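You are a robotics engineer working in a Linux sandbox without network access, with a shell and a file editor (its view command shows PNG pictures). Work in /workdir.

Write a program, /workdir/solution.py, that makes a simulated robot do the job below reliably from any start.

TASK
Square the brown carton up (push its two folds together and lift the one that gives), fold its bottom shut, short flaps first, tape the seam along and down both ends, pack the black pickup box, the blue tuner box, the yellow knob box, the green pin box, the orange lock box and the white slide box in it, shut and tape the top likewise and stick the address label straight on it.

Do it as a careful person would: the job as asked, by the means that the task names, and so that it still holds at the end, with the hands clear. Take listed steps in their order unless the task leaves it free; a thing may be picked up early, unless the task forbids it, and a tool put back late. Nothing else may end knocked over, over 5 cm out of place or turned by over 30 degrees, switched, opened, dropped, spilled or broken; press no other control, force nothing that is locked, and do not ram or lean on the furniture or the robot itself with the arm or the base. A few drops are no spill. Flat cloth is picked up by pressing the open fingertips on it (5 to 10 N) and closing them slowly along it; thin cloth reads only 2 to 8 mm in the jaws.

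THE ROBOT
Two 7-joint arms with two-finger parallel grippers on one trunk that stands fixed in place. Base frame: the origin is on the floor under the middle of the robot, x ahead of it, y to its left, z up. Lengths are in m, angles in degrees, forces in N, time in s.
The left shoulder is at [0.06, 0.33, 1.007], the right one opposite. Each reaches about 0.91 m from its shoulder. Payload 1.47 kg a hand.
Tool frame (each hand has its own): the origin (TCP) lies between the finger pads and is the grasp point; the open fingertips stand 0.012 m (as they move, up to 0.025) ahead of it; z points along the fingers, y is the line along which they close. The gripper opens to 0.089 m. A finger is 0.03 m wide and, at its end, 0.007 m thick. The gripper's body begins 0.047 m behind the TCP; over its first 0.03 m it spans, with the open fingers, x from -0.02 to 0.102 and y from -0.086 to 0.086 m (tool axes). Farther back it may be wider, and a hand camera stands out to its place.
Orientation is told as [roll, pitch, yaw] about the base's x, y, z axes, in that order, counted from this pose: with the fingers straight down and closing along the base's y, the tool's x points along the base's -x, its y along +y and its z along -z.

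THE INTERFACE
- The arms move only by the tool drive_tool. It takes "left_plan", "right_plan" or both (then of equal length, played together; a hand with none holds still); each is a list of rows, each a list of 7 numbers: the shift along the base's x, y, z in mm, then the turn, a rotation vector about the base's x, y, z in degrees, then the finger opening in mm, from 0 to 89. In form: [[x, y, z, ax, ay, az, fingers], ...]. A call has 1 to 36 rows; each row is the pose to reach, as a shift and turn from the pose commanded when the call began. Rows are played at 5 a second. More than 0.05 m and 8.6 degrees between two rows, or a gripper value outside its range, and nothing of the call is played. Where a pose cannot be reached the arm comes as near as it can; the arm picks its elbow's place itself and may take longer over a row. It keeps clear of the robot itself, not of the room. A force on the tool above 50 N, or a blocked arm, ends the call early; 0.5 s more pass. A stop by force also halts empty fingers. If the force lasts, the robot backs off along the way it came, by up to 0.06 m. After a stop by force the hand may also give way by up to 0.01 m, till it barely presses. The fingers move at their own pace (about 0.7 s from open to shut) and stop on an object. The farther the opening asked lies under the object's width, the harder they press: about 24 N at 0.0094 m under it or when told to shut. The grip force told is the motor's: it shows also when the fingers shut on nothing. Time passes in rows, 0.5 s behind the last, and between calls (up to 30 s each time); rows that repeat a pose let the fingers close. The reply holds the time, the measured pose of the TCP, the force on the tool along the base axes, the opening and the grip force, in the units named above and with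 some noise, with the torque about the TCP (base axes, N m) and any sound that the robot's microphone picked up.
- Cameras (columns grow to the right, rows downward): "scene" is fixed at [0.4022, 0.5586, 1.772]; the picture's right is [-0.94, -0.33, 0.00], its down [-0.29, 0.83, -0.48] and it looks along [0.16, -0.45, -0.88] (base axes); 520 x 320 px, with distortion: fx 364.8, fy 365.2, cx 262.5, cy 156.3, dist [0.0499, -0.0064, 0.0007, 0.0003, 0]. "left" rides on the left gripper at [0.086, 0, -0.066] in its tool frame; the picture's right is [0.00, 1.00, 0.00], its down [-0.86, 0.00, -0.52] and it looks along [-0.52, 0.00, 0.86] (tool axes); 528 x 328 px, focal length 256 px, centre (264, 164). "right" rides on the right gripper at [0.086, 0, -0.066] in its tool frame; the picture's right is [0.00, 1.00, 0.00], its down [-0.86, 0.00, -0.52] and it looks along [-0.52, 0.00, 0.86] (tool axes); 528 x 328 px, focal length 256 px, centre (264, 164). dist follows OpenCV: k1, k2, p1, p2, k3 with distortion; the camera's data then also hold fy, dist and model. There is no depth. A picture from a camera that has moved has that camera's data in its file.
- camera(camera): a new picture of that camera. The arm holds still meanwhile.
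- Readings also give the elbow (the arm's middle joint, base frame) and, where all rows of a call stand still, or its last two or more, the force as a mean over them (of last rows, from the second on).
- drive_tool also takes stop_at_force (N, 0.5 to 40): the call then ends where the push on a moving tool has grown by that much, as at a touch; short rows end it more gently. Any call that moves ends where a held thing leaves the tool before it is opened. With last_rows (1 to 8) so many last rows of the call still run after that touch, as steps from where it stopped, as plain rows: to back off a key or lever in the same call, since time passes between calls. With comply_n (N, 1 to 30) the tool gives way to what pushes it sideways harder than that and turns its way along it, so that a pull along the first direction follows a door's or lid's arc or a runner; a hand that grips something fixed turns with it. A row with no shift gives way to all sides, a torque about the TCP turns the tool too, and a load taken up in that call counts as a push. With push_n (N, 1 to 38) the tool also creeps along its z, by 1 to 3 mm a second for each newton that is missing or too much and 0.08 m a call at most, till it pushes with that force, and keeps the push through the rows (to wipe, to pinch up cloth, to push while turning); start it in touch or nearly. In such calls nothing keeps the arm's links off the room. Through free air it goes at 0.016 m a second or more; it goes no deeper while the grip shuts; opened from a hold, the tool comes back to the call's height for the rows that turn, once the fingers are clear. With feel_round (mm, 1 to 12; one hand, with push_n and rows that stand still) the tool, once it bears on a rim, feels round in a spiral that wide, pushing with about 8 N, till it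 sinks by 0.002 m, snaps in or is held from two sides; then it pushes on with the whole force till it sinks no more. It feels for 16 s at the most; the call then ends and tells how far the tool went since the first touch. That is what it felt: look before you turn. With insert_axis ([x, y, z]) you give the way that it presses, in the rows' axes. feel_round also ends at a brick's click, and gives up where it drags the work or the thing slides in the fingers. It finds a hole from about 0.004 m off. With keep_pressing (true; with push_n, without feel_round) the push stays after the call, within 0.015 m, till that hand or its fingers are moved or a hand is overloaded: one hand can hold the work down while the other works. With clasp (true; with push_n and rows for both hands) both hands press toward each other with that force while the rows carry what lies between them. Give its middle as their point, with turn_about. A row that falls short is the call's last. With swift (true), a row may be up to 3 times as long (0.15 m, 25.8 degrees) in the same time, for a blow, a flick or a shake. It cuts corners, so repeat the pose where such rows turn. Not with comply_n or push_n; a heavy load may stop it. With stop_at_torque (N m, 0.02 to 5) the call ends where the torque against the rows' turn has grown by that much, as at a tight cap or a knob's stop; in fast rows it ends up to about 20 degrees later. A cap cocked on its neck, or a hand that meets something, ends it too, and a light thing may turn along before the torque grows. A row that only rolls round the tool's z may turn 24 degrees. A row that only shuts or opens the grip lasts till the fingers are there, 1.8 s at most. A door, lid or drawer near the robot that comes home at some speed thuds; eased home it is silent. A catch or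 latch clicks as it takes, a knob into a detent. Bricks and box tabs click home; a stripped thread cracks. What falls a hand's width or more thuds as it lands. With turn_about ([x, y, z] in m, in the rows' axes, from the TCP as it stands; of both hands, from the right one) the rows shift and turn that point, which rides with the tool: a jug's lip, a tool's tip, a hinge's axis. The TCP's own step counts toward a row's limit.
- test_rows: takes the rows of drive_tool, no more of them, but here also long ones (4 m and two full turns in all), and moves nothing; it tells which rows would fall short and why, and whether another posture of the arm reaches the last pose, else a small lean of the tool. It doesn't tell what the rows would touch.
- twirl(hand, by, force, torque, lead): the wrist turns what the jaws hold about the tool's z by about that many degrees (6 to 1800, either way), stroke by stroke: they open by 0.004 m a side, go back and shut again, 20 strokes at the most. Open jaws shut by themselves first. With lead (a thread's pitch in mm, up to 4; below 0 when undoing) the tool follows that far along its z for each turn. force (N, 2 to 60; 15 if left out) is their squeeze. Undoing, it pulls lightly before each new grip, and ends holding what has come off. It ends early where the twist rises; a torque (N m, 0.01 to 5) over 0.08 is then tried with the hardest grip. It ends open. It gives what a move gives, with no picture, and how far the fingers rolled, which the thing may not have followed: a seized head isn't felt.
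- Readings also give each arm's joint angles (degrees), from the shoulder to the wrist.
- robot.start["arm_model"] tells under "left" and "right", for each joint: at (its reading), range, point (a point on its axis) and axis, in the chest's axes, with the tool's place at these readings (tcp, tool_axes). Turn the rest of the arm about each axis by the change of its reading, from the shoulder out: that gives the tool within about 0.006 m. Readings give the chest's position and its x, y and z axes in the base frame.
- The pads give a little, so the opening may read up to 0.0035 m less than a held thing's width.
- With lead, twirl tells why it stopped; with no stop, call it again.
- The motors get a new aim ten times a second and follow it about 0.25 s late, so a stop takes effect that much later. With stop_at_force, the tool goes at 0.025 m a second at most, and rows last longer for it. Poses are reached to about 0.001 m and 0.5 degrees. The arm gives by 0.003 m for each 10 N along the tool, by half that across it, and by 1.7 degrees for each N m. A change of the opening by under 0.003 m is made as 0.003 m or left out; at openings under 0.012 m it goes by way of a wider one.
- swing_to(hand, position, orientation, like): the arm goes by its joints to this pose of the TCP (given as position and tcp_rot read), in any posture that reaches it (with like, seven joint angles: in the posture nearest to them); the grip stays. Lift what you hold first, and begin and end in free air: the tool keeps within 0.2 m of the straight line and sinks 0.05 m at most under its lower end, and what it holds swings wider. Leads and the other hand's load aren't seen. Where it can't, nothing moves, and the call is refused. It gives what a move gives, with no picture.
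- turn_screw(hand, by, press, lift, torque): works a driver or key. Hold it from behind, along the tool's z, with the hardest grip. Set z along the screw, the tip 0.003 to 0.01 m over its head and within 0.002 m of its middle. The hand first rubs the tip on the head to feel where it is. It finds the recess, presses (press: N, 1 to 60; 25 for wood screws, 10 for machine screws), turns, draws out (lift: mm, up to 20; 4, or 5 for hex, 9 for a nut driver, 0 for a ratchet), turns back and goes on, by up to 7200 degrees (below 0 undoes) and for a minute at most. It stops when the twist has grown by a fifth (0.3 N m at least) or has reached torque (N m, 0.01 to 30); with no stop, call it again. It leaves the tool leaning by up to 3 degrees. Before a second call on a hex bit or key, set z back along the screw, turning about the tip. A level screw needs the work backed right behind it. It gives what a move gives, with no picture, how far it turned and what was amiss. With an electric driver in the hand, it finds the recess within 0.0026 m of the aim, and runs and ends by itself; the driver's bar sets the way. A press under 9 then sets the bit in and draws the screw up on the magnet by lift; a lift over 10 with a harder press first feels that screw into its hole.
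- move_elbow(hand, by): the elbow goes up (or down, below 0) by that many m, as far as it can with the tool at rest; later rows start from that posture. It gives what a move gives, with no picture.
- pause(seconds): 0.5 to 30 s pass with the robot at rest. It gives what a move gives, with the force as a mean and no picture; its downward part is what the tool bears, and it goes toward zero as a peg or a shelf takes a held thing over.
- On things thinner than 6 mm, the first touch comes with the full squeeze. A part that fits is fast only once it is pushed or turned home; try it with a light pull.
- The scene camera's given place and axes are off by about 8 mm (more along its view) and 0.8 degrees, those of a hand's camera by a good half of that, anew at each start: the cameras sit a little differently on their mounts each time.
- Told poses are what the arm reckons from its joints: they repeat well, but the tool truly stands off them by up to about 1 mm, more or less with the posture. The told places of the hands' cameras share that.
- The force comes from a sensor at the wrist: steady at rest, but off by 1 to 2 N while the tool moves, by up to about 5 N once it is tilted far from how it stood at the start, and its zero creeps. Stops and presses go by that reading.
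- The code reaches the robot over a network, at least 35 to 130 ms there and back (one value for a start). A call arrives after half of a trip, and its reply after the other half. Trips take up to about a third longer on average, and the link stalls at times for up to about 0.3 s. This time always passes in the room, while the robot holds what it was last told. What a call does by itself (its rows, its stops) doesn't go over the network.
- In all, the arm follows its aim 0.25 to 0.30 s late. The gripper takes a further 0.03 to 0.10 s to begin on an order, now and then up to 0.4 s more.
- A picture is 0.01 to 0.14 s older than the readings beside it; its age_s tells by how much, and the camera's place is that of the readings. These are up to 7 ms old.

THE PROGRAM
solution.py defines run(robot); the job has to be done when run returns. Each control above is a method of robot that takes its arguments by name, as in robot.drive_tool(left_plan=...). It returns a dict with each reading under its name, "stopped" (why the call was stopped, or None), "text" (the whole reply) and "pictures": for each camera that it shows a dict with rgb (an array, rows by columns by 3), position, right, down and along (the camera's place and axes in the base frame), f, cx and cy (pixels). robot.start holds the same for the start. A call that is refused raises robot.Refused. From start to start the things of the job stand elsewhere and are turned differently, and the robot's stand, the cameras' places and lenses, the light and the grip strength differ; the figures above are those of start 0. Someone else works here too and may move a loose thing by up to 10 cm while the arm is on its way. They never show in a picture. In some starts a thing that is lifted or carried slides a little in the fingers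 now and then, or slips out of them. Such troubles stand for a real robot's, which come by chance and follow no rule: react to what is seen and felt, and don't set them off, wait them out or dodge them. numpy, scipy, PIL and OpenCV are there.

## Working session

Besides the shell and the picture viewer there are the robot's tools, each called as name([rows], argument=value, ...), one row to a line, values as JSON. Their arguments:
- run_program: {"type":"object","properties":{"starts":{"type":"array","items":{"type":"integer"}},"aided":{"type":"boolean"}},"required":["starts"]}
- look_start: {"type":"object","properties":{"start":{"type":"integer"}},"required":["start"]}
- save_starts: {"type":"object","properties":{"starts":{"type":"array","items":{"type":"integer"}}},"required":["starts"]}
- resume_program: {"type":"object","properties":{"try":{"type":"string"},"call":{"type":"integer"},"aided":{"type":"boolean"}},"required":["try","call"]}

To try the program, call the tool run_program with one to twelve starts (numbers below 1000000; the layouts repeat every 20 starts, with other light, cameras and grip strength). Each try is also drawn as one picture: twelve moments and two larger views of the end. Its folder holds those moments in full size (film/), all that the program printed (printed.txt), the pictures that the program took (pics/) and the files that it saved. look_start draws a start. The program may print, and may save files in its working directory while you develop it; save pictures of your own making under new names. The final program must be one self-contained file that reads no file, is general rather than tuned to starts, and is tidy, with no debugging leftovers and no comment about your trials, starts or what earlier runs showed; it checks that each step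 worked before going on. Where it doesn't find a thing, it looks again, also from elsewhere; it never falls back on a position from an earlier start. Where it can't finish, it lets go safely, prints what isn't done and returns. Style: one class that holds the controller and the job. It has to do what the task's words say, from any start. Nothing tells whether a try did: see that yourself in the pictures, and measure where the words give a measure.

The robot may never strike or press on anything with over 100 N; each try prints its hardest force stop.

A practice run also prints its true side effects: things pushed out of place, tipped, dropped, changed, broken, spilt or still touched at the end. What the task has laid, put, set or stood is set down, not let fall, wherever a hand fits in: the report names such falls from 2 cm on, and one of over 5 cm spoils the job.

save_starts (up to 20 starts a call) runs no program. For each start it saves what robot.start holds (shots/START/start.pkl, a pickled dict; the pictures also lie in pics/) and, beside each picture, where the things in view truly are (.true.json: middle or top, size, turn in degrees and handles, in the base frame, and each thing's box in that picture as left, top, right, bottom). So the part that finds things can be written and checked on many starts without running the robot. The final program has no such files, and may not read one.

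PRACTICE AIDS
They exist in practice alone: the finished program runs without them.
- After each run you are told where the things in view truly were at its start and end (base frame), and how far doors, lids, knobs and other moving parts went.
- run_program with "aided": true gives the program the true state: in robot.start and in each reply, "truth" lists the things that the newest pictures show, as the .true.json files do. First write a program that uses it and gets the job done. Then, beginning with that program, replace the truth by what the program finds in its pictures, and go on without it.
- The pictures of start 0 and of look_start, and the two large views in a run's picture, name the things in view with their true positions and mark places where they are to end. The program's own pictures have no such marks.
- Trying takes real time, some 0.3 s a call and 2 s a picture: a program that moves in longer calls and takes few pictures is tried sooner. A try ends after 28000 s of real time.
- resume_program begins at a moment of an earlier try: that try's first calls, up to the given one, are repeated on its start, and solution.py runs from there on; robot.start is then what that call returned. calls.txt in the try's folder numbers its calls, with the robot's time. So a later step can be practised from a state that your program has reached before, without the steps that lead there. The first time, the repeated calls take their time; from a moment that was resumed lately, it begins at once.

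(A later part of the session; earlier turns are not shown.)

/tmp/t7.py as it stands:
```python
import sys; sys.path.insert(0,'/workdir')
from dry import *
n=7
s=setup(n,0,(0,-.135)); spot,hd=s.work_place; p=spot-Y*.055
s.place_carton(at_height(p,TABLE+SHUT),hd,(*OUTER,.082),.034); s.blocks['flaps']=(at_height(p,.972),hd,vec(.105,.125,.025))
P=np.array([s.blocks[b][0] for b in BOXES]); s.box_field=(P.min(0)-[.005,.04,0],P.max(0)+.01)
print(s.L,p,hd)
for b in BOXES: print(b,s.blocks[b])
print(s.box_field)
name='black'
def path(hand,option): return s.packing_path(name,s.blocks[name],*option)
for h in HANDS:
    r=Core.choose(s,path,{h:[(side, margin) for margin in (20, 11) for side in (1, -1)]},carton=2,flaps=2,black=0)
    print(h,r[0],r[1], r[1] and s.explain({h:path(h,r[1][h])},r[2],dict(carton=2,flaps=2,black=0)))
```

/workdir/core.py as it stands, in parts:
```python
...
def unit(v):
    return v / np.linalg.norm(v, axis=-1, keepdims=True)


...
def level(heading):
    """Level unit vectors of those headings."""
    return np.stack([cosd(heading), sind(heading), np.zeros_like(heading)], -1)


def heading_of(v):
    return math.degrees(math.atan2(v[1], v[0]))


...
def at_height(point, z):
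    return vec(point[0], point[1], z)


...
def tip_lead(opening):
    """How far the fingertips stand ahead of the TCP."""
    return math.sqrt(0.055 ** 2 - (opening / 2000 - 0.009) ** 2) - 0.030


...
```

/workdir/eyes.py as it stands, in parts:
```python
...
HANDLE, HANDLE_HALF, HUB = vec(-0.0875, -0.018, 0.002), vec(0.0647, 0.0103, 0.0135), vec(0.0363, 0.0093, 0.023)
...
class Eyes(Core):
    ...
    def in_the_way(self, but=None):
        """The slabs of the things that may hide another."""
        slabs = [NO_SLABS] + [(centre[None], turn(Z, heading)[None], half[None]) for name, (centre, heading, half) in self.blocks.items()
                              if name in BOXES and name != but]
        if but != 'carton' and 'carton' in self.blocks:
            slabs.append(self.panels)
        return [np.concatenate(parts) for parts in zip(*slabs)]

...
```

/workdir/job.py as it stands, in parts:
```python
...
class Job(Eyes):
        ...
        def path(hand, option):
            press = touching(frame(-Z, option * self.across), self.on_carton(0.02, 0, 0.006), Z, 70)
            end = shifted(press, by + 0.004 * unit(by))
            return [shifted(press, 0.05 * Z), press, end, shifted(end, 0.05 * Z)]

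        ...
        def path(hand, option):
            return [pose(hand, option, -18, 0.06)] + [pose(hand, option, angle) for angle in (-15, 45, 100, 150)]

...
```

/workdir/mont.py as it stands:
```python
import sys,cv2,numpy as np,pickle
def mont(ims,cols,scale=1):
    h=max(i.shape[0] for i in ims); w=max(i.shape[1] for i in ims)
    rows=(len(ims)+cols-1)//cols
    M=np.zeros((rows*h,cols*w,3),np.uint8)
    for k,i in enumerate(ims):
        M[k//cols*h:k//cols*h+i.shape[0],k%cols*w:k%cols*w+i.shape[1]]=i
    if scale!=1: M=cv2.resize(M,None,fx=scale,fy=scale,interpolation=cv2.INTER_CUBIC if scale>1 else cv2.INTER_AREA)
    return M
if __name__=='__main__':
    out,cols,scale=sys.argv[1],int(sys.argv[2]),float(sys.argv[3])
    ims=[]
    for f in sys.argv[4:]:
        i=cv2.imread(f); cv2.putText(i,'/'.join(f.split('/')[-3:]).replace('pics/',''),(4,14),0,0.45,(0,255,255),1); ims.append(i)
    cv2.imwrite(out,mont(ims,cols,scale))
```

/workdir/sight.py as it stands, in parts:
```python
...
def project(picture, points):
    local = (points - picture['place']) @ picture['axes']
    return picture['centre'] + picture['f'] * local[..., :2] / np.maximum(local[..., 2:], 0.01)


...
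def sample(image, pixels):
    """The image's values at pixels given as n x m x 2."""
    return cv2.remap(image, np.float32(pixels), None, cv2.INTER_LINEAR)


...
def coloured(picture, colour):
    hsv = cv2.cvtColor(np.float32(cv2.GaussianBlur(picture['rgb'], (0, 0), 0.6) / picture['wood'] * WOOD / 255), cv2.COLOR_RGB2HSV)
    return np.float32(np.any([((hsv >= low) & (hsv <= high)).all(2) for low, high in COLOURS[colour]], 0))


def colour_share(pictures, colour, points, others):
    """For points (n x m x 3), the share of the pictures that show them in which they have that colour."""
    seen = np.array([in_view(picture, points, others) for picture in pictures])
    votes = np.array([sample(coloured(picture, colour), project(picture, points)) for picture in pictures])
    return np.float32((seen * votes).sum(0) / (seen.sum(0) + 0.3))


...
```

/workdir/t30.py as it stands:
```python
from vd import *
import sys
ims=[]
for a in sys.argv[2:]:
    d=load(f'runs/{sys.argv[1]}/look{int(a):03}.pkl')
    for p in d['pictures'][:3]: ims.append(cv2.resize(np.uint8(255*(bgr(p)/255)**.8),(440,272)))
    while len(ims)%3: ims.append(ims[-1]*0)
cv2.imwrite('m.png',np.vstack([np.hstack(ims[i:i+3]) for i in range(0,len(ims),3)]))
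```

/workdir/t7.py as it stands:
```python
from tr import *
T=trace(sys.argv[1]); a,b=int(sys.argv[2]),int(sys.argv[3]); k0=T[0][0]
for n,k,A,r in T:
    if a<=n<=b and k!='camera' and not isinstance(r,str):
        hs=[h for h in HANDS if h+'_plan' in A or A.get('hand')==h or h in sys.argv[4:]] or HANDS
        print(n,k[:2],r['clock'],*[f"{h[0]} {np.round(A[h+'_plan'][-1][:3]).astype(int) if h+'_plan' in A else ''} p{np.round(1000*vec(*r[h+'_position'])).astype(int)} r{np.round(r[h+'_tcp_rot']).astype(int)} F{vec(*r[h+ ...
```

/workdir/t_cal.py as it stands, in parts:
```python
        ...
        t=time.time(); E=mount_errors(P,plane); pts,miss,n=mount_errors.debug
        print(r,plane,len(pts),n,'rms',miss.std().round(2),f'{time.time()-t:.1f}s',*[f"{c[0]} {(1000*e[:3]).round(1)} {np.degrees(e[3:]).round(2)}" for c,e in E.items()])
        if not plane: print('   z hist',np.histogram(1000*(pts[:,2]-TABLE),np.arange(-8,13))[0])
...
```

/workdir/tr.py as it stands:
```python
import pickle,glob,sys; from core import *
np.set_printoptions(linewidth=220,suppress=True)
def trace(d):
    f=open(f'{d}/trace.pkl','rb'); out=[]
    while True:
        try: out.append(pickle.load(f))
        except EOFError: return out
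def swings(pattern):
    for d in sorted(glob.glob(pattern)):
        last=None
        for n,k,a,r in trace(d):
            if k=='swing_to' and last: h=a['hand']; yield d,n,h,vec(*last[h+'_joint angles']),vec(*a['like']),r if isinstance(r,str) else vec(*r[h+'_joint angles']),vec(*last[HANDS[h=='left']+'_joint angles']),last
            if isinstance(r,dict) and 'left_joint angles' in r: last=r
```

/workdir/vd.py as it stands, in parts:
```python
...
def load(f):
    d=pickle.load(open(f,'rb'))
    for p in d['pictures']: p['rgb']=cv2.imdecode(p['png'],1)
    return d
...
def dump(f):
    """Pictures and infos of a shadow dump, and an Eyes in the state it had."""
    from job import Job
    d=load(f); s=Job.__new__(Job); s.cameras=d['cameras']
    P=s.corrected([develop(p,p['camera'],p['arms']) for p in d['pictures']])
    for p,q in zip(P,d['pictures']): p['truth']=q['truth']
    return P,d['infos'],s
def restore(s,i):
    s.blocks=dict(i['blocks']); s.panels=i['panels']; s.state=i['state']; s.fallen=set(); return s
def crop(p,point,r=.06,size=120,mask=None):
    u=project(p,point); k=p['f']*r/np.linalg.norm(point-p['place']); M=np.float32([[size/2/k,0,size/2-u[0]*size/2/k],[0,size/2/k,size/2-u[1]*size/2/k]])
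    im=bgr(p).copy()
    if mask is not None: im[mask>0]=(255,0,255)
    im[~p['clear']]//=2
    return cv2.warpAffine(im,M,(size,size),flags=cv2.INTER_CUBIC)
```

```bash
cd /workdir && python t7.py runs/093_start53 563 568 | cut -c1-200; python t7.py runs/093_start53 993 1022 | cut -c1-150; for s in 44 45 48 50 53; do grep -a -A4 'STEP 28' runs/093_start$s/log.txt | cut -c1-150 | grep -av 'look\|STEP'; done
```

```text
563 dr 859.2 r [0 0 0] p[488 -21 961] r[  0   5 161] F[-0.4  0.2  0.4] w65.2/0
565 dr 862.7 r [  6  -2 -70] p[494 -23 891] r[  0   5 161] F[0.  0.1 0.2] w65.2/0
566 dr 864.7 r [0 0 0] p[494 -23 891] r[  0   5 162] F[-0.1  0.3  0.2] w35.2/0
567 dr 866.7 r [0 0 0] p[494 -23 891] r[  0   5 162] F[-0.3  0.2  0.2] w68.0/0
568 dr 868.6 r [ -2   1 100] p[491 -22 991] r[  0   5 162] F[-0.1  0.1  0. ] w68.0/0
993 sw 1548.5 r  p[586 -96 952] r[ 75   0 -90] F[-0.2 -0.3 -0.4] w0.0/21
994 dr 1549.8 r [ 0 -1  0] p[587 -97 951] r[ 75   0 -89] F[-0.1 -0.4  0. ] w23.9/0
995 dr 1551.8 r [47  1 -8] p[634 -96 942] r[ 75   0 -90] F[-0.5 -0.4 -0.2] w23.9/0
996 dr 1553.0 r [0 0 0] p[634 -96 943] r[ 75   0 -90] F[-0.3 -0.3 -0.4] w23.9/0
997 dr 1555.0 r [0 0 0] p[635 -95 941] r[ 74   0 -90] F[ 1.4  1.1 -4.8] w0.4/20
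998 dr 1555.7 r [0 0 0] p[634 -95 941] r[ 74   0 -90] F[ 0.3  0.2 -4.6] w0.4/21
999 dr 1558.1 r [0 0 0] p[634 -95 941] r[ 74   0 -90] F[-0.2 -0.4 -0.4] w23.9/0
1000 dr 1559.3 r [ 0 -1  0] p[634 -97 943] r[ 76   0 -89] F[-0.5 -0.2 -0.4] w23.9/0
1001 dr 1560.5 r [ 0  1 -2] p[634 -95 942] r[ 75   0 -90] F[-0.5 -0.5 -0.5] w23.9/0
1002 dr 1562.5 r [0 0 0] p[634 -96 940] r[ 75   0 -90] F[-2.1 -1.2 -3.1] w0.4/20
1003 dr 1563.2 r [0 0 0] p[634 -96 940] r[ 75   0 -90] F[-1.   0.9 -3.5] w0.4/21
1004 dr 1565.0 r [0 0 0] p[635 -96 941] r[ 75   0 -90] F[-0.5 -0.4 -0.4] w23.9/0
1005 dr 1566.2 r [ 0 -1  0] p[634 -96 941] r[ 75   0 -90] F[-0.3 -0.6 -0.3] w23.9/0
1006 dr 1567.4 r [0 0 0] p[634 -96 941] r[ 75   0 -90] F[-0.3 -0.3 -0.4] w23.9/0
1007 dr 1569.8 r [0 0 0] p[634 -96 939] r[ 74   0 -90] F[-2.4 -0.1 -3. ] w0.4/20
1008 dr 1570.5 r [0 0 0] p[634 -96 939] r[ 74   0 -90] F[-2.4 -0.9 -2.9] w0.4/20
1009 dr 1572.3 r [0 0 0] p[634 -96 941] r[ 75   0 -90] F[-0.6 -0.4 -0.3] w23.9/0
1010 dr 1573.5 r [-1  0  1] p[633 -96 943] r[ 75   0 -90] F[-0.3 -0.5 -0.5] w23.9/0
1011 dr 1574.7 r [0 0 0] p[634 -95 942] r[ 75   0 -90] F[-0.5 -0.5 -0.3] w23.9/0
1012 dr 1577.0 r [0 0 0] p[634 -95 940] r[ 74   0 -90] F[-0.7  0.6 -3.6] w0.4/21
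1013 dr 1577.8 r [0 0 0] p[634 -95 940] r[ 74   0 -90] F[-1.2  0.5 -3.2] w0.4/20
1014 dr 1579.6 r [0 0 0] p[634 -96 942] r[ 75   0 -90] F[-0.4 -0.4 -0.3] w23.9/0
1015 dr 1580.8 r [0 0 0] p[634 -96 943] r[ 75   0 -90] F[-0.4 -0.4 -0.4] w23.9/0
1016 dr 1581.9 r [0 0 0] p[634 -96 943] r[ 75   0 -90] F[-0.3 -0.4 -0.5] w23.9/0
1017 dr 1583.7 r [0 0 0] p[634 -96 940] r[ 74   0 -90] F[-3.6 -0.8 -2.3] w0.4/21
1018 dr 1584.5 r [0 0 0] p[634 -96 940] r[ 74   0 -90] F[-1.1 -0.7 -4.1] w0.4/20
1019 dr 1586.3 r [0 0 0] p[634 -96 943] r[ 75   0 -90] F[-0.5 -0.5 -0.4] w23.9/0
1020 dr 1587.5 r [ 1  0 -2] p[635 -95 941] r[ 75   0 -90] F[-0.5 -0.3 -0.5] w23.9/0
1021 dr 1588.6 r [ 0 -1  0] p[635 -97 941] r[ 75   0 -90] F[-0.3 -0.3 -0.3] w23.9/0
1022 dr 1591.4 r [0 0 0] p[635 -97 940] r[ 75   0 -90] F[ 0.6  0.3 -4.2] w0.4/21
#977 t=1563  d91 label [0.86 0.73] err [0.3 2.4 0.6] -0.0 at [ 0.619 -0.105] -2
   take_label: [(0, 0, 1)] cost 0.6 L 0.0 R 0.6 gap 119
#1028 t=1649  d99 label [0.76 0.71] err [-0.2  0.4 -0.4] -0.1 at [ 0.82  -0.061] -0
   take_label: [(0, 0, -1)] cost 0.7 L 0.0 R 0.7 gap 74
#1182 t=1833  d112 label [0.78 0.77] err [ 0.   0.4 -0.4] -0.1 at [ 0.77  -0.011] -0
   take_label: [(-30.0, 0.02, 1.0)] cost 1.7 L 1.7 R 0.0 gap 130
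#930 t=1501  d87 label [0.8  0.75] err [ 0.7 -1.  -0.4] 0.1 at [ 0.671 -0.062] 0
   take_label: [(0.0, 0.015, 1.0)] cost 0.7 L 0.0 R 0.7 gap 105
[-0.4  2.8] w0.4 [0.3 4.1] w0.4 [-0.5  3.1] w0.4 [0.1 4. ] w0.4 [0.4 4.7] w0.4 [-0.4  3.6] w0.4 [-0.3  3. ] w0.4 [0.1 3.3] w0.4 [0.6 2.8] w0.4 [0.7 3.
#989 t=1542  d99 label [0.84 0.72] err [-0.8  0.1 -0.4] 0.3 at [ 0.669 -0.111] 0
   take_label: [(0.0, 0.015, 1.0)] cost 0.7 L 0.0 R 0.7 gap 116
[-0.3  4.6] w0.4 [0.1 3.3] w0.4 [0.3 2.9] w0.4 [-0.7  4.4] w0.4 [0.4 4.4] w0.4 [0.6 2.7] w0.4 [-0.9  4.2] w0.4 [0.6 4.2] w0.4 [0.9 3.9] w0.4 [-0.9  2.
```

```bash
cd /workdir && cat tr.py; for s in 50 53; do grep -a -A30 'STEP 28' runs/093_start$s/log.txt | grep -a 'label \[\|take_label' | cut -c1-150; done; cat > t31.py <<'E'
from tr import *
import glob,re,os
from vd import load
rows=[]
for d in sorted(glob.glob('runs/08[2-9]*')+glob.glob('runs/09*')):
    if not os.path.exists(d+'/trace.pkl') or not os.path.exists(d+'/log.txt') or b' w0.' not in open(d+'/log.txt','rb').read(): continue
    T=[t for t in trace(d) if not isinstance(t[3],str)]
    L=None
    for f in sorted(glob.glob(d+'/look*.pkl'))[::-1]:
        for i in pickle.load(open(f,'rb'))['infos']:
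            if i['kind']=='label' and i['true'] is not None and abs(i['true'][0][2]-.932)<.002 and L is None: L=i['true'][0]
        if L is not None: break
    if L is None: continue
    att=[]
    for k in range(1,len(T)-3):
        for h in HANDS:
            a,b=T[k-1][3],T[k][3]
            if h+'_grip_width' in a and h+'_grip_width' in b and a[h+'_grip_width']>.02 and 0.0001<b[h+'_grip_width']<.001 and np.linalg.norm(vec(*a[h+'_position'])-L)<.06:
                R=Rotation.from_euler('xyz',a[h+'_tcp_rot'],degrees=True).as_matrix()@DOWN; tip=vec(*a[h+'_position'])+R[:,2]*tip_lead(0)
                att.append([h[0],*(1000*(tip-L)+[30,0,0]).round(1),round(math.degrees(math.asin(-R[2,2])),1),round(math.degrees(math.asin(R[2,0])),1),round(heading_of(R[:,2]),1),(vec(*b[h+'_ft_force'])-a[h+'_ft_force']).round(1),b[h+'_grip_force'],0])
    if att: att[-1][-1]=1; rows.append((d,att)); A=np.array([a[1:7] for a in att]); print(d[5:],att[0][0],len(att),'mean',A.mean(0).round(1),'last',A[-1],att[-1][8])
pickle.dump(rows,open('pinches.pkl','wb'))
E
python t31.py
```

```text
import pickle,glob,sys; from core import *
np.set_printoptions(linewidth=220,suppress=True)
def trace(d):
    f=open(f'{d}/trace.pkl','rb'); out=[]
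    while True:
        try: out.append(pickle.load(f))
        except EOFError: return out
def swings(pattern):
    for d in sorted(glob.glob(pattern)):
        last=None
        for n,k,a,r in trace(d):
            if k=='swing_to' and last: h=a['hand']; yield d,n,h,vec(*last[h+'_joint angles']),vec(*a['like']),r if isinstance(r,str) else vec(*r[h+'_joint angles']),vec(*last[HANDS[h=='left']+'_joint angles']),last
            if isinstance(r,dict) and 'left_joint angles' in r: last=r
#930 t=1501  d87 label [0.8  0.75] err [ 0.7 -1.  -0.4] 0.1 at [ 0.671 -0.062] 0
   take_label: [(0.0, 0.015, 1.0)] cost 0.7 L 0.0 R 0.7 gap 105
#1170 t=1864  d89 label [0.77 0.75] err [ 0.6 -0.4  0.6] 0.5 at [ 0.672 -0.062] 0
   take_label: [(0.0, 0.015, 1.0)] cost 0.7 L 0.0 R 0.7 gap 107
#1415 t=2224  d91 label [0.77 0.76] err [ 0.9 -0.9  0.6] 0.2 at [ 0.672 -0.064] 1
   take_label: [(0.0, 0.015, 1.0)] cost 0.7 L 0.0 R 0.7 gap 110
#1657 t=2584  d93 label [0.81 0.75] err [ 0.6 -0.5 -0.4] -0.5 at [ 0.673 -0.064] 2
   take_label: [(0.0, 0.015, 1.0)] cost 0.7 L 0.0 R 0.7 gap 110
#989 t=1542  d99 label [0.84 0.72] err [-0.8  0.1 -0.4] 0.3 at [ 0.669 -0.111] 0
   take_label: [(0.0, 0.015, 1.0)] cost 0.7 L 0.0 R 0.7 gap 116
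#1219 t=1865  d101 label [0.84 0.72] err [-1.6  0.3  0.6] 0.2 at [ 0.669 -0.112] 1
   take_label: [(0.0, 0.015, 1.0)] cost 0.8 L 0.0 R 0.8 gap 117
#1453 t=2189  d103 label [0.82 0.71] err [-1.   0.2  0.6] 0.4 at [ 0.67  -0.113] 1
   take_label: [(0.0, 0.015, 1.0)] cost 1.0 L 0.0 R 1.0 gap 117
#1689 t=2518  d105 label [0.8  0.72] err [-0.3  0.9 -0.4] 0.2 at [ 0.671 -0.114] 2
   take_label: [(-15.0, 0.015, 1.0)] cost 1.1 L 1.1 R 0.0 gap 117
090_start34 r 3 mean [17.8  0.   4.2 15.1 -0.1  0.1] last [18.8  0.3  2.9 15.4 -0.1  0.5] 21.3
090_start40 r 18 mean [17.1  0.8  3.8 15.  -0.1 -0. ] last [18.1  0.6  4.9 15.3 -0.   0. ] 15.6
090_start47 r 2 mean [17.   1.   3.8 15.2  0.1 -0.3] last [18.1  1.3  3.7 15.4  0.  -0.3] 23.8
090_start49 r 6 mean [18.4 -1.6  3.5 15.   0.1  0. ] last [17.9 -1.4  3.4 15.1  0.1  0. ] 23.1
093_start44 r 1 mean [18.   2.9  3.9 15.1  0.1 -1.8] last [18.   2.9  3.9 15.1  0.1 -1.8] 23.8
093_start45 r 3 mean [19.1  0.4  3.2 15.1  0.1 -0.4] last [19.7  0.   3.8 15.1  0.3 -0.5] 23.8
093_start48 l 1 mean [ 11.2  20.    6.   13.   -7.5 -31. ] last [ 11.2  20.    6.   13.   -7.5 -31. ] 24.1
093_start50 r 122 mean [17.8 16.1  3.6 15.   0.   0.6] last [18.3 14.6  4.4 15.2  0.   1.5] 17.9
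093_start53 r 121 mean [16.7 18.   3.7 15.  -0.   0.8] last [ 13.   14.7   4.6  14.5  -3.9 -13.5] 20.3
```

```bash
cd /workdir
python t30.py 093_start41 32 33; cp m.png m1.png; python t30.py 093_start58 15 16; python -c "
import cv2,numpy as np
cv2.imwrite('m.png',np.vstack([cv2.imread('m1.png')[:,:880],cv2.imread('m.png')[:,:880]]))"; python - <<'E'
import sys; sys.path.insert(0,'/workdir')
from vd import *
for f in ('093_start41/look032','093_start58/look015','093_start58/look013'):
    d=load(f'/workdir/runs/{f}.pkl'); print([p['truth'].get('red tape gun') for p in d['pictures']][:1])
E
```

```text
[{'name': 'red tape gun', 'centre': [0.631, -0.443, 0.877], 'size': [0.307, 0.125, 0.058], 'yaw': -76.0, 'tilt': 176, 'foot_top_z': [0.837, 0.918], 'handles': [[0.624, -0.348, 0.871]]}]
[{'name': 'red tape gun', 'centre': [0.661, -0.422, 0.896], 'size': [0.307, 0.125, 0.058], 'yaw': -79.0, 'tilt': 90, 'foot_top_z': [0.816, 0.975], 'handles': [[0.644, -0.333, 0.868]]}]
[{'name': 'red tape gun', 'centre': [0.599, -0.533, 0.879], 'size': [0.307, 0.125, 0.058], 'yaw': 5.0, 'tilt': 0, 'foot_top_z': [0.85, 0.908], 'handles': [[0.507, -0.558, 0.879]]}]
```

View /workdir/m.png

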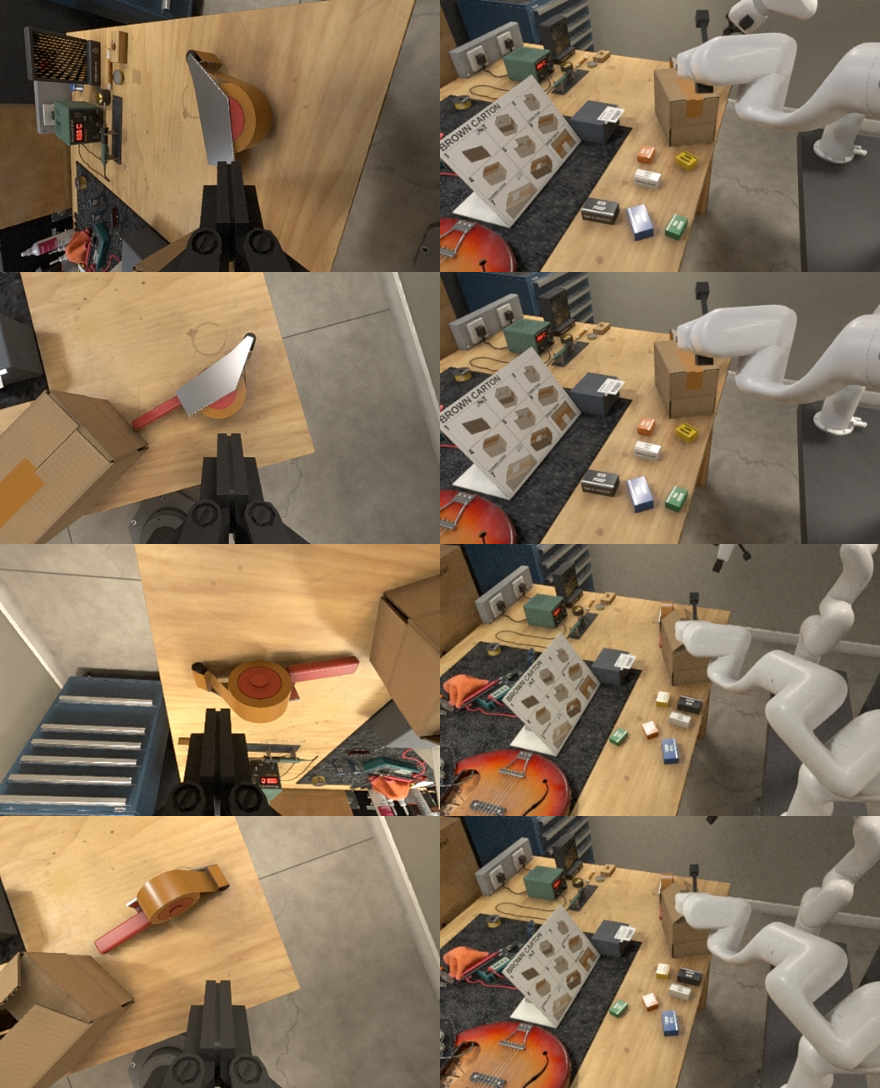

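```bash
cd /workdir && mkdir -p old/c8 && cp core.py sight.py eyes.py job.py shadow.py dry.py old/c8/ && cat ed.py && cat dry.py && cat dev.py | head -70; grep -a -l 'TILTED red' runs/0[89]*/log.txt; grep -an 'gun\b' job.py | cut -c1-60 | wc -l
```

```text
class Ed:
    def __init__(s,f): s.f=f; s.s=open(f).read()
    def rep(s,a,b,n=1):
        assert s.s.count(a)==n or (n==0 and a in s.s),(a,s.s.count(a))
        s.s=s.s.replace(a,b)
    def cut(s,a,b,new):
        """Replaces from a up to (not including) b."""
        assert s.s.count(a)==1,(a,s.s.count(a)); i=s.s.index(a); j=s.s.index(b,i+1) if b else len(s.s); s.s=s.s[:i]+new+s.s[j:]
    def __enter__(s): return s
    def __exit__(s,t,*a):
        if t is None: open(s.f,'w').write(s.s)
"""Offline dry run of the whole job on all layouts: python dry.py [verbose layouts]"""
import sys,time,io,contextlib,inspect,traceback; sys.path.insert(0,'/workdir')
from job import *
from dev import Dev,layout,BOXNAMES
from fake import Fake
from multiprocessing import Pool
import pickle,os; G=pickle.load(open('/workdir/guns.pkl','rb')); UNTIL=os.environ.get('UNTIL')
class D(Dev,Job):
    quiet=True; loud=6; fast=True
    def travel(s,goals):
        if not s.fast: return Job.travel(s,goals)
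        for h,q in goals.items(): s.swing(h,q)
        return True
    def hold(s,h,o,*a): s.grip(h,o); s.busy[h]=-1
    def press(s,*a): return 0
    def prise(s,move): move([(2,0)]); return .001
    def pictures(s,*c): return []
    def survey_pictures(s): return []
    def calibrate(s,P): return P
    def look(s,*a,**k): s.travel({h:s.home(h) for h in HANDS if h not in s.busy}); return []
    def find_label(s,P,*a): return vec(*s.T['address label']['centre']),0,LABEL_HALF
    def find_gun(s,P,*a):
        g=G.get(s.n,(-120,-460,3)); return at_height(s.label+vec(g[0],g[1],0)/1000,.879),g[2]
    def refind_gun(s): return s.gun
    def find_box(s,n,P,*a):
        t=s.T[BOXNAMES[n]]; return s.blocks.get(n) or (vec(*t['centre']),t['yaw'],vec(*t['size'])/2)
    def box_is_at(s,*a): return True
    def carton_is_there(s): return True
    def still_held(s): return True
    def find_gun_seat(s): return np.zeros(4)
    def peel(s,h,p): s.go(h,p); s.label_grasp=p
    def see_stuck_label(s): return s.on_carton(*LABEL_SPOT)
    def roll(s,a,b,*c): s.go('right',s.roller_pose(*b)); return 0
    def watch_boxes(s,P): pass
    def find_carton(s,P,guesses,reach):
        if 'carton' in s.blocks: return s.state
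        t=s.T['brown carton']; return vec(*(vec(*t['centre'])+.07*level(t['yaw']))[:2],t['yaw'],2,0,0,0,0,1,0)
    def insist(s,what,step):
        if what==UNTIL: raise RuntimeError('')
        step(); return True
    def choose(s,*a,**k):
        r=Dev.choose(s,*a,**k); s.last=r[0]; return r
    def enter(s,*a,**k):
        try: return Job.enter(s,*a,**k)
        finally: s.costs.append(([f.function for f in inspect.stack(0)[1:3] if f.function!='approach'][0],s.last))
def one(n):
    out=io.StringIO()
    with contextlib.redirect_stdout(out):
        s=D(Fake()); s.costs=[]; s.T=layout(n); s.n=n
        try: s.run()
        except RuntimeError as e: print('   FAIL'*bool(str(e)),e)
    return n,s.costs,'\n'.join(l for l in out.getvalue().split('\n') if ' roll ' not in l[:12])
if __name__=='__main__':
    verbose=[int(v) for v in sys.argv[1:]]
    with Pool() as p: R=p.map(one,verbose or range(20),1)
    for n,c,o in R: print(f'{n:2}',' '.join(f"{k.replace('fold_','').replace('bend_','')[:3]}{i}={v:.0f}" for i,(k,v) in enumerate(c) if v>4.5),*[w for w in ('lacks','!!','FAIL') if w in o])
    for n,c,o in R*bool(verbose): print(n,o)
from core import *
class Dev:
    def shot(s,*cams):
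        T={}
        for c in cams or ('scene',):
            r=s.robot.camera(camera=c); T.update({t['name']:t for t in r.get('truth',[])})
        s.truth=T; return T
    def tell(s,tag='',*cams):
        T=s.shot(*cams); c=T.get('brown carton',{}); short=lambda n:''.join(w[0] for w in n.split()[2:])
        print(f"<{tag}> carton {c.get('centre')} yaw {c.get('yaw')} tilt {c.get('tilt')} |",' '.join(f"{short(n)}={t['now']:.0f}" for n,t in T.items() if 'now' in t)); return T
    def brief(s,tag='',hands=HANDS):
        r=s.reply
        print(f"[{tag}] t={r['clock']}",*[f"{h[0]}: p={r[h+'_position']} F={r[h+'_ft_force']} w={r[h+'_grip_width']}" for h in hands],*[l for l in r['text'].split('\n') if not l.startswith(('left_','right_','chest','clock')) and 'allow a turn' not in l])
    def explain(s,paths,start,touched=()):
        out=[]
        for h,p in paths.items():
            poses=[p[0]]+[between(a,b,k) for a,b in zip(p,p[1:]) for k in (.5,1)]
            run,short=follow(h,start[h][None],poses); run=run[:,0]
            shapes=np.array([s.body(h,r[None],p[2])[0] for r,p in zip(run,poses)])
            gaps={n:block_gap(shapes[:2*touched.get(n,99),4:],b) for n,b in s.blocks.items() if touched.get(n,99)}; gaps['table']=(shapes[:,8:-2,2]-shapes[:,8:-2,3]).min(-1)-TABLE
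            column=np.array([(*(SHOULDER[o]-Z*d),0.055) for o in HANDS for d in (0,.1,.2)]); gaps['column']=ball_gap(shapes[:,10:],column)-0.02
            n=min(gaps,key=lambda n:gaps[n].min()); st=strain(h,run); k=st.argmax()
            out.append(f"{h[0]}: strain {st[k]:.1f}@{k/2}/{len(p)} q={run[k].round().astype(int).tolist()} short {1000*short[0]:.0f} {n} {1000*gaps[n].min():.0f}@{gaps[n].argmin()/2}")
        return ' | '.join(out)
    def gap(s):
        a,b=s.body('left')[0],s.body('right')[0]; d=np.linalg.norm(a[:,None,:3]-b[None,:,:3],axis=-1)-a[:,None,3]-b[None,:,3]
        i,j=np.unravel_index(d.argmin(),d.shape); return f"q {s.joints('left').round().tolist()} {s.joints('right').round().tolist()} gap {1000*d.min():.0f} balls {i},{j}"
    def play(s,*a,**k):
        try: return Core.play(s,*a,**k)
        except RuntimeError as e: print('   !!',e,s.gap()); raise
        finally:
            odd=[l for l in s.reply['text'].split('\n') if l and not l.startswith(('left_','right_','chest','clock','heard: rip','stops so far')) and 'allow a turn' not in l and 'as much as was asked' not in l]
            if odd: print('   text:',odd)
    loud=7; quiet=False
    def choose(s,path,options,**touched):
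        import inspect
        r=Core.choose(s,path,options,**touched)
        who=[f.function for f in inspect.stack(0)[1:7] if f.function not in('enter','choose','approach')][0]
        if inspect.stack(0)[1].function!='enter' and inspect.stack(0)[2].function!='enter': return r
        if not s.quiet or r[0]>s.loud: print(f"   {who}: {r[1] and [tuple(np.round(v,3).tolist()) if np.ndim(v) else v for v in r[1].values()]} cost {r[0]:.1f} {getattr(s,'note','')}")
        if r[0]>s.loud and r[2]: print('      ',s.explain({h:path(h,o) for h,o in r[1].items()},r[2],touched))
        return r
import json,glob
def layout(n):
    T={}
    for f in sorted(glob.glob(f'/workdir/shots/{n}/**/*.true.json',recursive=True)):
        d=json.load(open(f)); d=d if isinstance(d,list) else d.get('things',d)
        T.update({t['name']:t for t in d})
    return T

import pickle
from scipy.optimize import least_squares
from eyes import *
BOXNAMES={'black':'black pickup box','blue':'blue tuner box','yellow':'yellow knob box','green':'green pin box','orange':'orange lock box','white':'white slide box'}
class Aided:
    """Truth in place of vision; dumps pictures with truth."""
    dump=0; known={}
    def pictures(s,*cams):
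        arms=np.vstack([s.body(h)[0] for h in HANDS]); out=[]
        for c in cams:
            r=s.robot.camera(camera=c); out.append(dict(r['pictures'][c],camera=c,arms=arms,truth={t['name']:t for t in r.get('truth',[])}))
        return out
    def truth_of(s,P):
        T={}
        for p in P: T.update(p['truth'])
        s.known={**s.known,**T}; return T
    def keep(s,kind,P,**info):
        if getattr(s,'lastP',None) is not P:
            s.dump+=1; s.lastP=P; s.infos=[]
        s.infos.append(dict(kind=kind,**info))
runs/093_start41/log.txt
runs/093_start58/log.txt
38
```

```bash
cd /workdir && cat > t32.py <<'E'
from vd import *
from eyes import *
import time,sys
# Patches of the gun's red faces, about a square centimetre each: places and normals.
def red_patches():
    along = [(HANDLE + x * X + HANDLE_HALF * side, side) for x in np.linspace(-0.058, 0.058, 8) for side in (Y, -Y, Z, -Z)]
    hub = [(HUB * [1, 1, side] + radius * level(angle), side * Z) for side in (1, -1) for radius, angle in zip(0.033 * np.sqrt(np.linspace(0.05, 1, 10)), np.arange(10) * 137.5)]
    return np.array(along + hub).transpose(1, 0, 2)
RED=red_patches()
def find_fallen_gun(self, pictures, middle, reach):
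    grid = at_height(middle, TABLE) + np.stack(np.meshgrid(*[np.arange(-reach, reach, 0.008)] * 2, np.arange(0.012, 0.3, 0.008)), -1).reshape(-1, 36, 3)
    seeds = grid[colour_share(pictures, 'red', grid, self.in_the_way()) > 0.6]
    print('seeds',len(seeds))
    if not len(seeds): return None
    reds = [(coloured(picture, 'red') - 0.4) * picture['clear'] for picture in pictures]
    handles, axes = self.random.choice(seeds, 8000), Rotation.random(8000, self.random)
    for blur, spread in ((5, 1), (4, 0.7), (3, 0.5), (2, 0.3), (1.5, 0.2), (1, 0.1), (1, 0.05)):
        points, normals = (part @ axes.as_matrix().transpose(0, 2, 1) for part in (RED[0] - HANDLE, RED[1]))
        points += handles[:, None]
        facing = np.array([np.maximum((normals * unit(picture['place'] - points)).sum(2), 0) for picture in pictures])
        match = (facing * [sample(cv2.GaussianBlur(np.float32(red), (0, 0), blur), project(picture, points)) for picture, red in zip(pictures, reds)]).sum((0, 2))
        best = np.argsort(-match)[:int(60*spread)+1].repeat(40)
        found = handles[best[0]] - axes[best[0]].apply(HANDLE), axes[best[0]].as_matrix(); sc=match[best[0]]
        handles = handles[best] + self.random.normal(0, 0.01 * spread, (len(best), 3))
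        axes = axes[best] * Rotation.from_rotvec(self.random.normal(0, spread, (len(best), 3)) * [0.6, 0.15, 0.15])
    return found,sc
ims=[]
for f in sys.argv[1:]:
    P,I,s=dump(f'runs/{f}.pkl'); i=[i for i in I if i['kind']=='gun'][0]; restore(s,i); s.random=np.random.default_rng(0)
    T=[p['truth']['red tape gun'] for p in P if 'red tape gun' in p['truth']][0]
    for k in range(3):
        t=time.time(); r=find_fallen_gun(s,P,i['args'][0],.25)
        if r is None: continue
        (c,A),sc=r
        print(f,len(P),f'{sc:.1f}','err',(1000*(c-T['centre'])).round(),(1000*(c+A@HANDLE-T['handles'][0])).round(),Rotation.from_matrix(A).as_euler('xyz',degrees=True).round(),T['tilt'],T['yaw'],f'{time.time()-t:.1f}s')
E
grep -ah 'BAD.* gun' runs/093_start41/log.txt runs/093_start58/log.txt | cut -c1-40 | tr '\n' ' '; python t32.py 093_start41/look034 093_start41/look038 093_start58/look017 093_start58/look021 093_start58/look001 093_start44/look001
```

```text
#405 t=620 BAD d32 gun [0.16] NONE  #411 t=626 BAD d33 gun [0.14] NONE  #465 t=687 BAD d34 gun [0.18] NONE  #478 t=707 BAD d36 gun [0.19] NONE  #484 t=714 BAD d37 gun [0.14] NONE  #538 t=774 BAD d38 gun [0.18] NONE  #551 t=794 BAD d40 gun [0.16] NONE  #558 t=801 BAD d41 gun [0.14] NONE  #611 t=861 BAD d42 gun [0.18] NONE  #617 t=875 BAD d43 gun [0.19] NONE  #623 t=881 BAD d44 gun [0.15] NONE  #677 t=943 BAD d45 gun [0.18] NONE  #689 t=963 BAD d47 gun [0.16] NONE  #695 t=970 BAD d48 gun [0.14] NONE  #749 t=1031 BAD d49 gun [0.18] NONE  #761 t=1050 BAD d51 gun [0.16] NONE  #767 t=1057 BAD d52 gun [0.14] NONE  #820 t=1117 BAD d53 gun [0.18] NONE  #832 t=1137 BAD d55 gun [0.18] NONE  #839 t=1145 BAD d56 gun [0.14] NONE  #892 t=1206 BAD d57 gun [0.18] NONE  #227 t=366 BAD d15 gun [0.18] NONE  #235 t=375 BAD d16 gun [0.11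] NONE  #288 t=438 BAD d17 gun [0.09] NONE  #299 t=458 BAD d19 gun [0.08] NONE  #307 t=468 BAD d20 gun [0.11] NONE  #360 t=531 BAD d21 gun [0.08] NONE  #371 t=550 BAD d23 gun [0.12] NONE  #379 t=559 BAD d24 gun [0.11] NONE  #432 t=624 BAD d25 gun [0.08] NONE  #437 t=635 BAD d26 gun [0] NONE  #445 t=644 BAD d27 gun [0.13] NONE  #499 t=710 BAD d28 gun [0.09] NONE  #510 t=727 BAD d30 gun [0.1] NONE  #518 t=737 BAD d31 gun [0.12] NONE  #571 t=800 BAD d32 gun [0.08] NONE  #582 t=818 BAD d34 gun [0] NONE  #590 t=827 BAD d35 gun [0.11] NONE  #644 t=892 BAD d36 gun [0.09] NONE  #655 t=912 BAD d38 gun [0.1] NONE  #663 t=922 BAD d39 gun [0.12] NONE  #717 t=986 BAD d40 gun [0.09] NONE  seeds 386
093_start41/look034 11 13.2 err [ 29.  11. -15.] [ 4. -2.  5.] [117.  21. -64.] 176 -76.0 4.1s
seeds 386
093_start41/look034 11 13.3 err [ 30.  12. -17.] [ 3. -2.  5.] [118.  21. -63.] 176 -76.0 4.0s
seeds 386
093_start41/look034 11 13.2 err [ 30.  13. -18.] [ 3. -1.  4.] [118.  21. -63.] 176 -76.0 4.3s
seeds 395
093_start41/look038 11 13.3 err [ 31.  13. -18.] [ 4. -1.  5.] [118.  22. -63.] 176 -76.0 4.4s
seeds 395
093_start41/look038 11 13.4 err [ 27.   9. -12.] [ 2. -3.  7.] [117.  19. -65.] 176 -76.0 4.1s
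seeds 395
093_start41/look038 11 13.2 err [ 30.  11. -21.] [ 4. -3.  3.] [119.  23. -63.] 176 -76.0 4.0s
seeds 399
093_start58/look017 11 11.8 err [  7.   1. -42.] [-8. -8. 11.] [132.  26. -61.] 90 -79.0 4.1s
seeds 399
093_start58/look017 11 11.9 err [-69. 119.  36.] [ -4. -21.   9.] [ 49. -31. 123.] 90 -79.0 4.0s
seeds 399
093_start58/look017 11 12.0 err [  5.  -6. -32.] [ -5. -10.   6.] [127.  16. -66.] 90 -79.0 4.1s
seeds 405
093_start58/look021 11 12.2 err [ 11.   4. -48.] [-7. -8. 10.] [132.  29. -58.] 90 -79.0 4.2s
seeds 405
093_start58/look021 11 12.3 err [ 10.  -3. -41.] [ -5. -11.   6.] [128.  22. -63.] 90 -79.0 4.3s
seeds 405
093_start58/look021 11 12.2 err [  9.   1. -46.] [-7. -9.  9.] [130.  27. -61.] 90 -79.0 4.5s
seeds 1081
093_start58/look001 11 37.3 err [ 3. -2.  2.] [12. -7. -5.] [-1. -7.  8.] 0 5.0 1.2s
seeds 1081
093_start58/look001 11 37.5 err [ 3. -2.  2.] [10. -5. -3.] [-1. -5.  7.] 0 5.0 1.2s
seeds 1081
093_start58/look001 11 37.5 err [ 4. -1. -1.] [12. -6. -6.] [ 3. -4.  8.] 0 5.0 1.1s
seeds 1311
093_start44/look001 11 38.5 err [ 5. -2. -1.] [11. -4. -4.] [-1. -3.  5.] 0 3.0 1.1s
seeds 1311
093_start44/look001 11 38.4 err [ 6. -4. -1.] [12. -7. -9.] [-2. -7.  5.] 0 3.0 1.1s
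seeds 1311
093_start44/look001 11 38.5 err [ 6. -4. -1.] [12. -6. -4.] [-3. -4.  5.] 0 3.0 1.2s
```

```bash
cd /workdir && cat > t33.py <<'E'
from vd import *
from eyes import *
import sys
ims=[]
for f in sys.argv[1:]:
    P,I,s=dump(f'runs/{f}.pkl'); T=[p['truth']['red tape gun'] for p in P if 'red tape gun' in p['truth']][0]
    ims+=[np.vstack([crop(p,vec(*T['centre']),.17,200,m) for m in (None,coloured(p,'red'))]) for p in P if p['camera']=='right' or len(P)<4]
cv2.imwrite('m.png',mont(ims,6))
E
python t33.py 093_start41/look034 093_start41/look033 093_start58/look017 093_start58/look016
```

```text
Traceback (most recent call last):
  File "/workdir/t33.py", line 6, in <module>
    P,I,s=dump(f'runs/{f}.pkl'); T=[p['truth']['red tape gun'] for p in P if 'red tape gun' in p['truth']][0]
                                   ~~~~~~~~~~~~~~~~~~~~~~~~~~~~~~~~~~~~~~~~~~~~~~~~~~~~~~~~~~~~~~~~~~~~~~~^^^
IndexError: list index out of range
```

View /workdir/m.png

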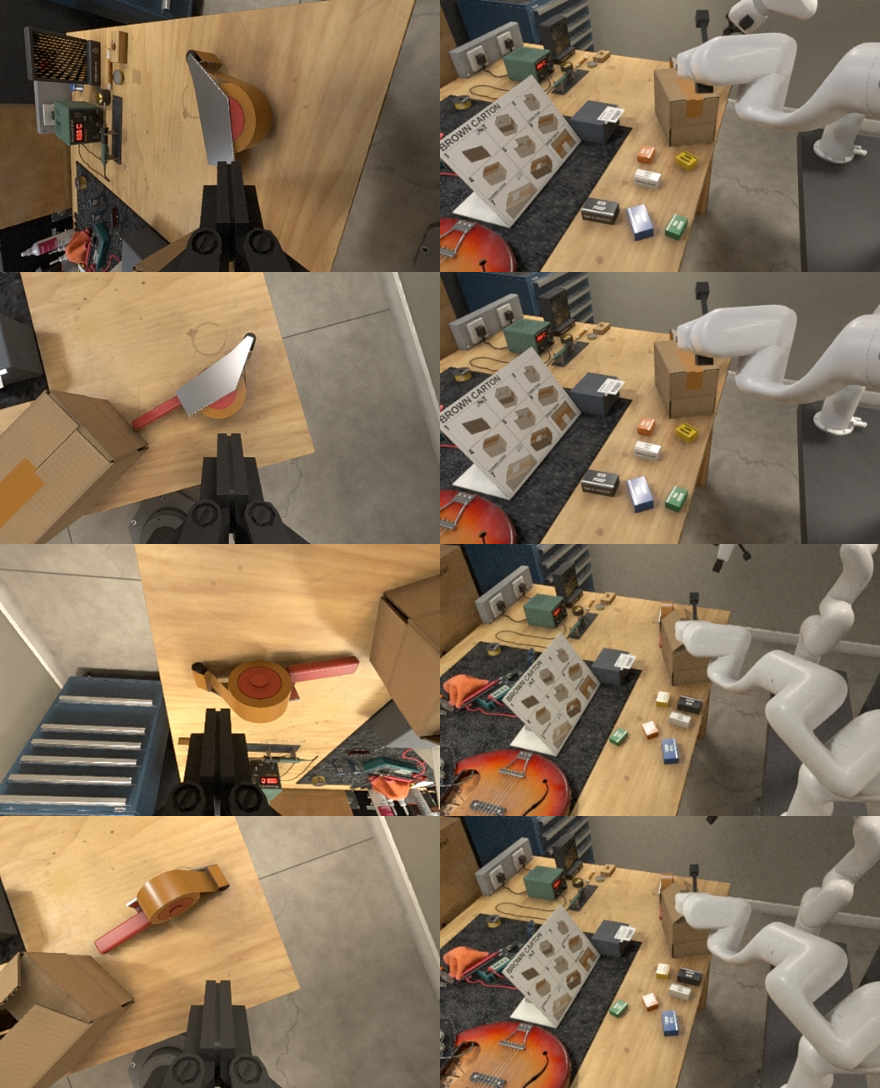

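```bash
cd /workdir && sed -i "s/T=\[p\['truth'\]\['red tape gun'\] for p in P if 'red tape gun' in p\['truth'\]\]\[0\]/T=([p['truth']['red tape gun'] for p in P if 'red tape gun' in p['truth']] or [T])[0]/" t33.py && python t33.py 093_start41/look034 093_start41/look033 093_start58/look017 093_start58/look016 && python - <<'E'
import cv2
m=cv2.imread('/workdir/m.png'); print(m.shape)
E
```

```text
(1200, 1200, 3)
```

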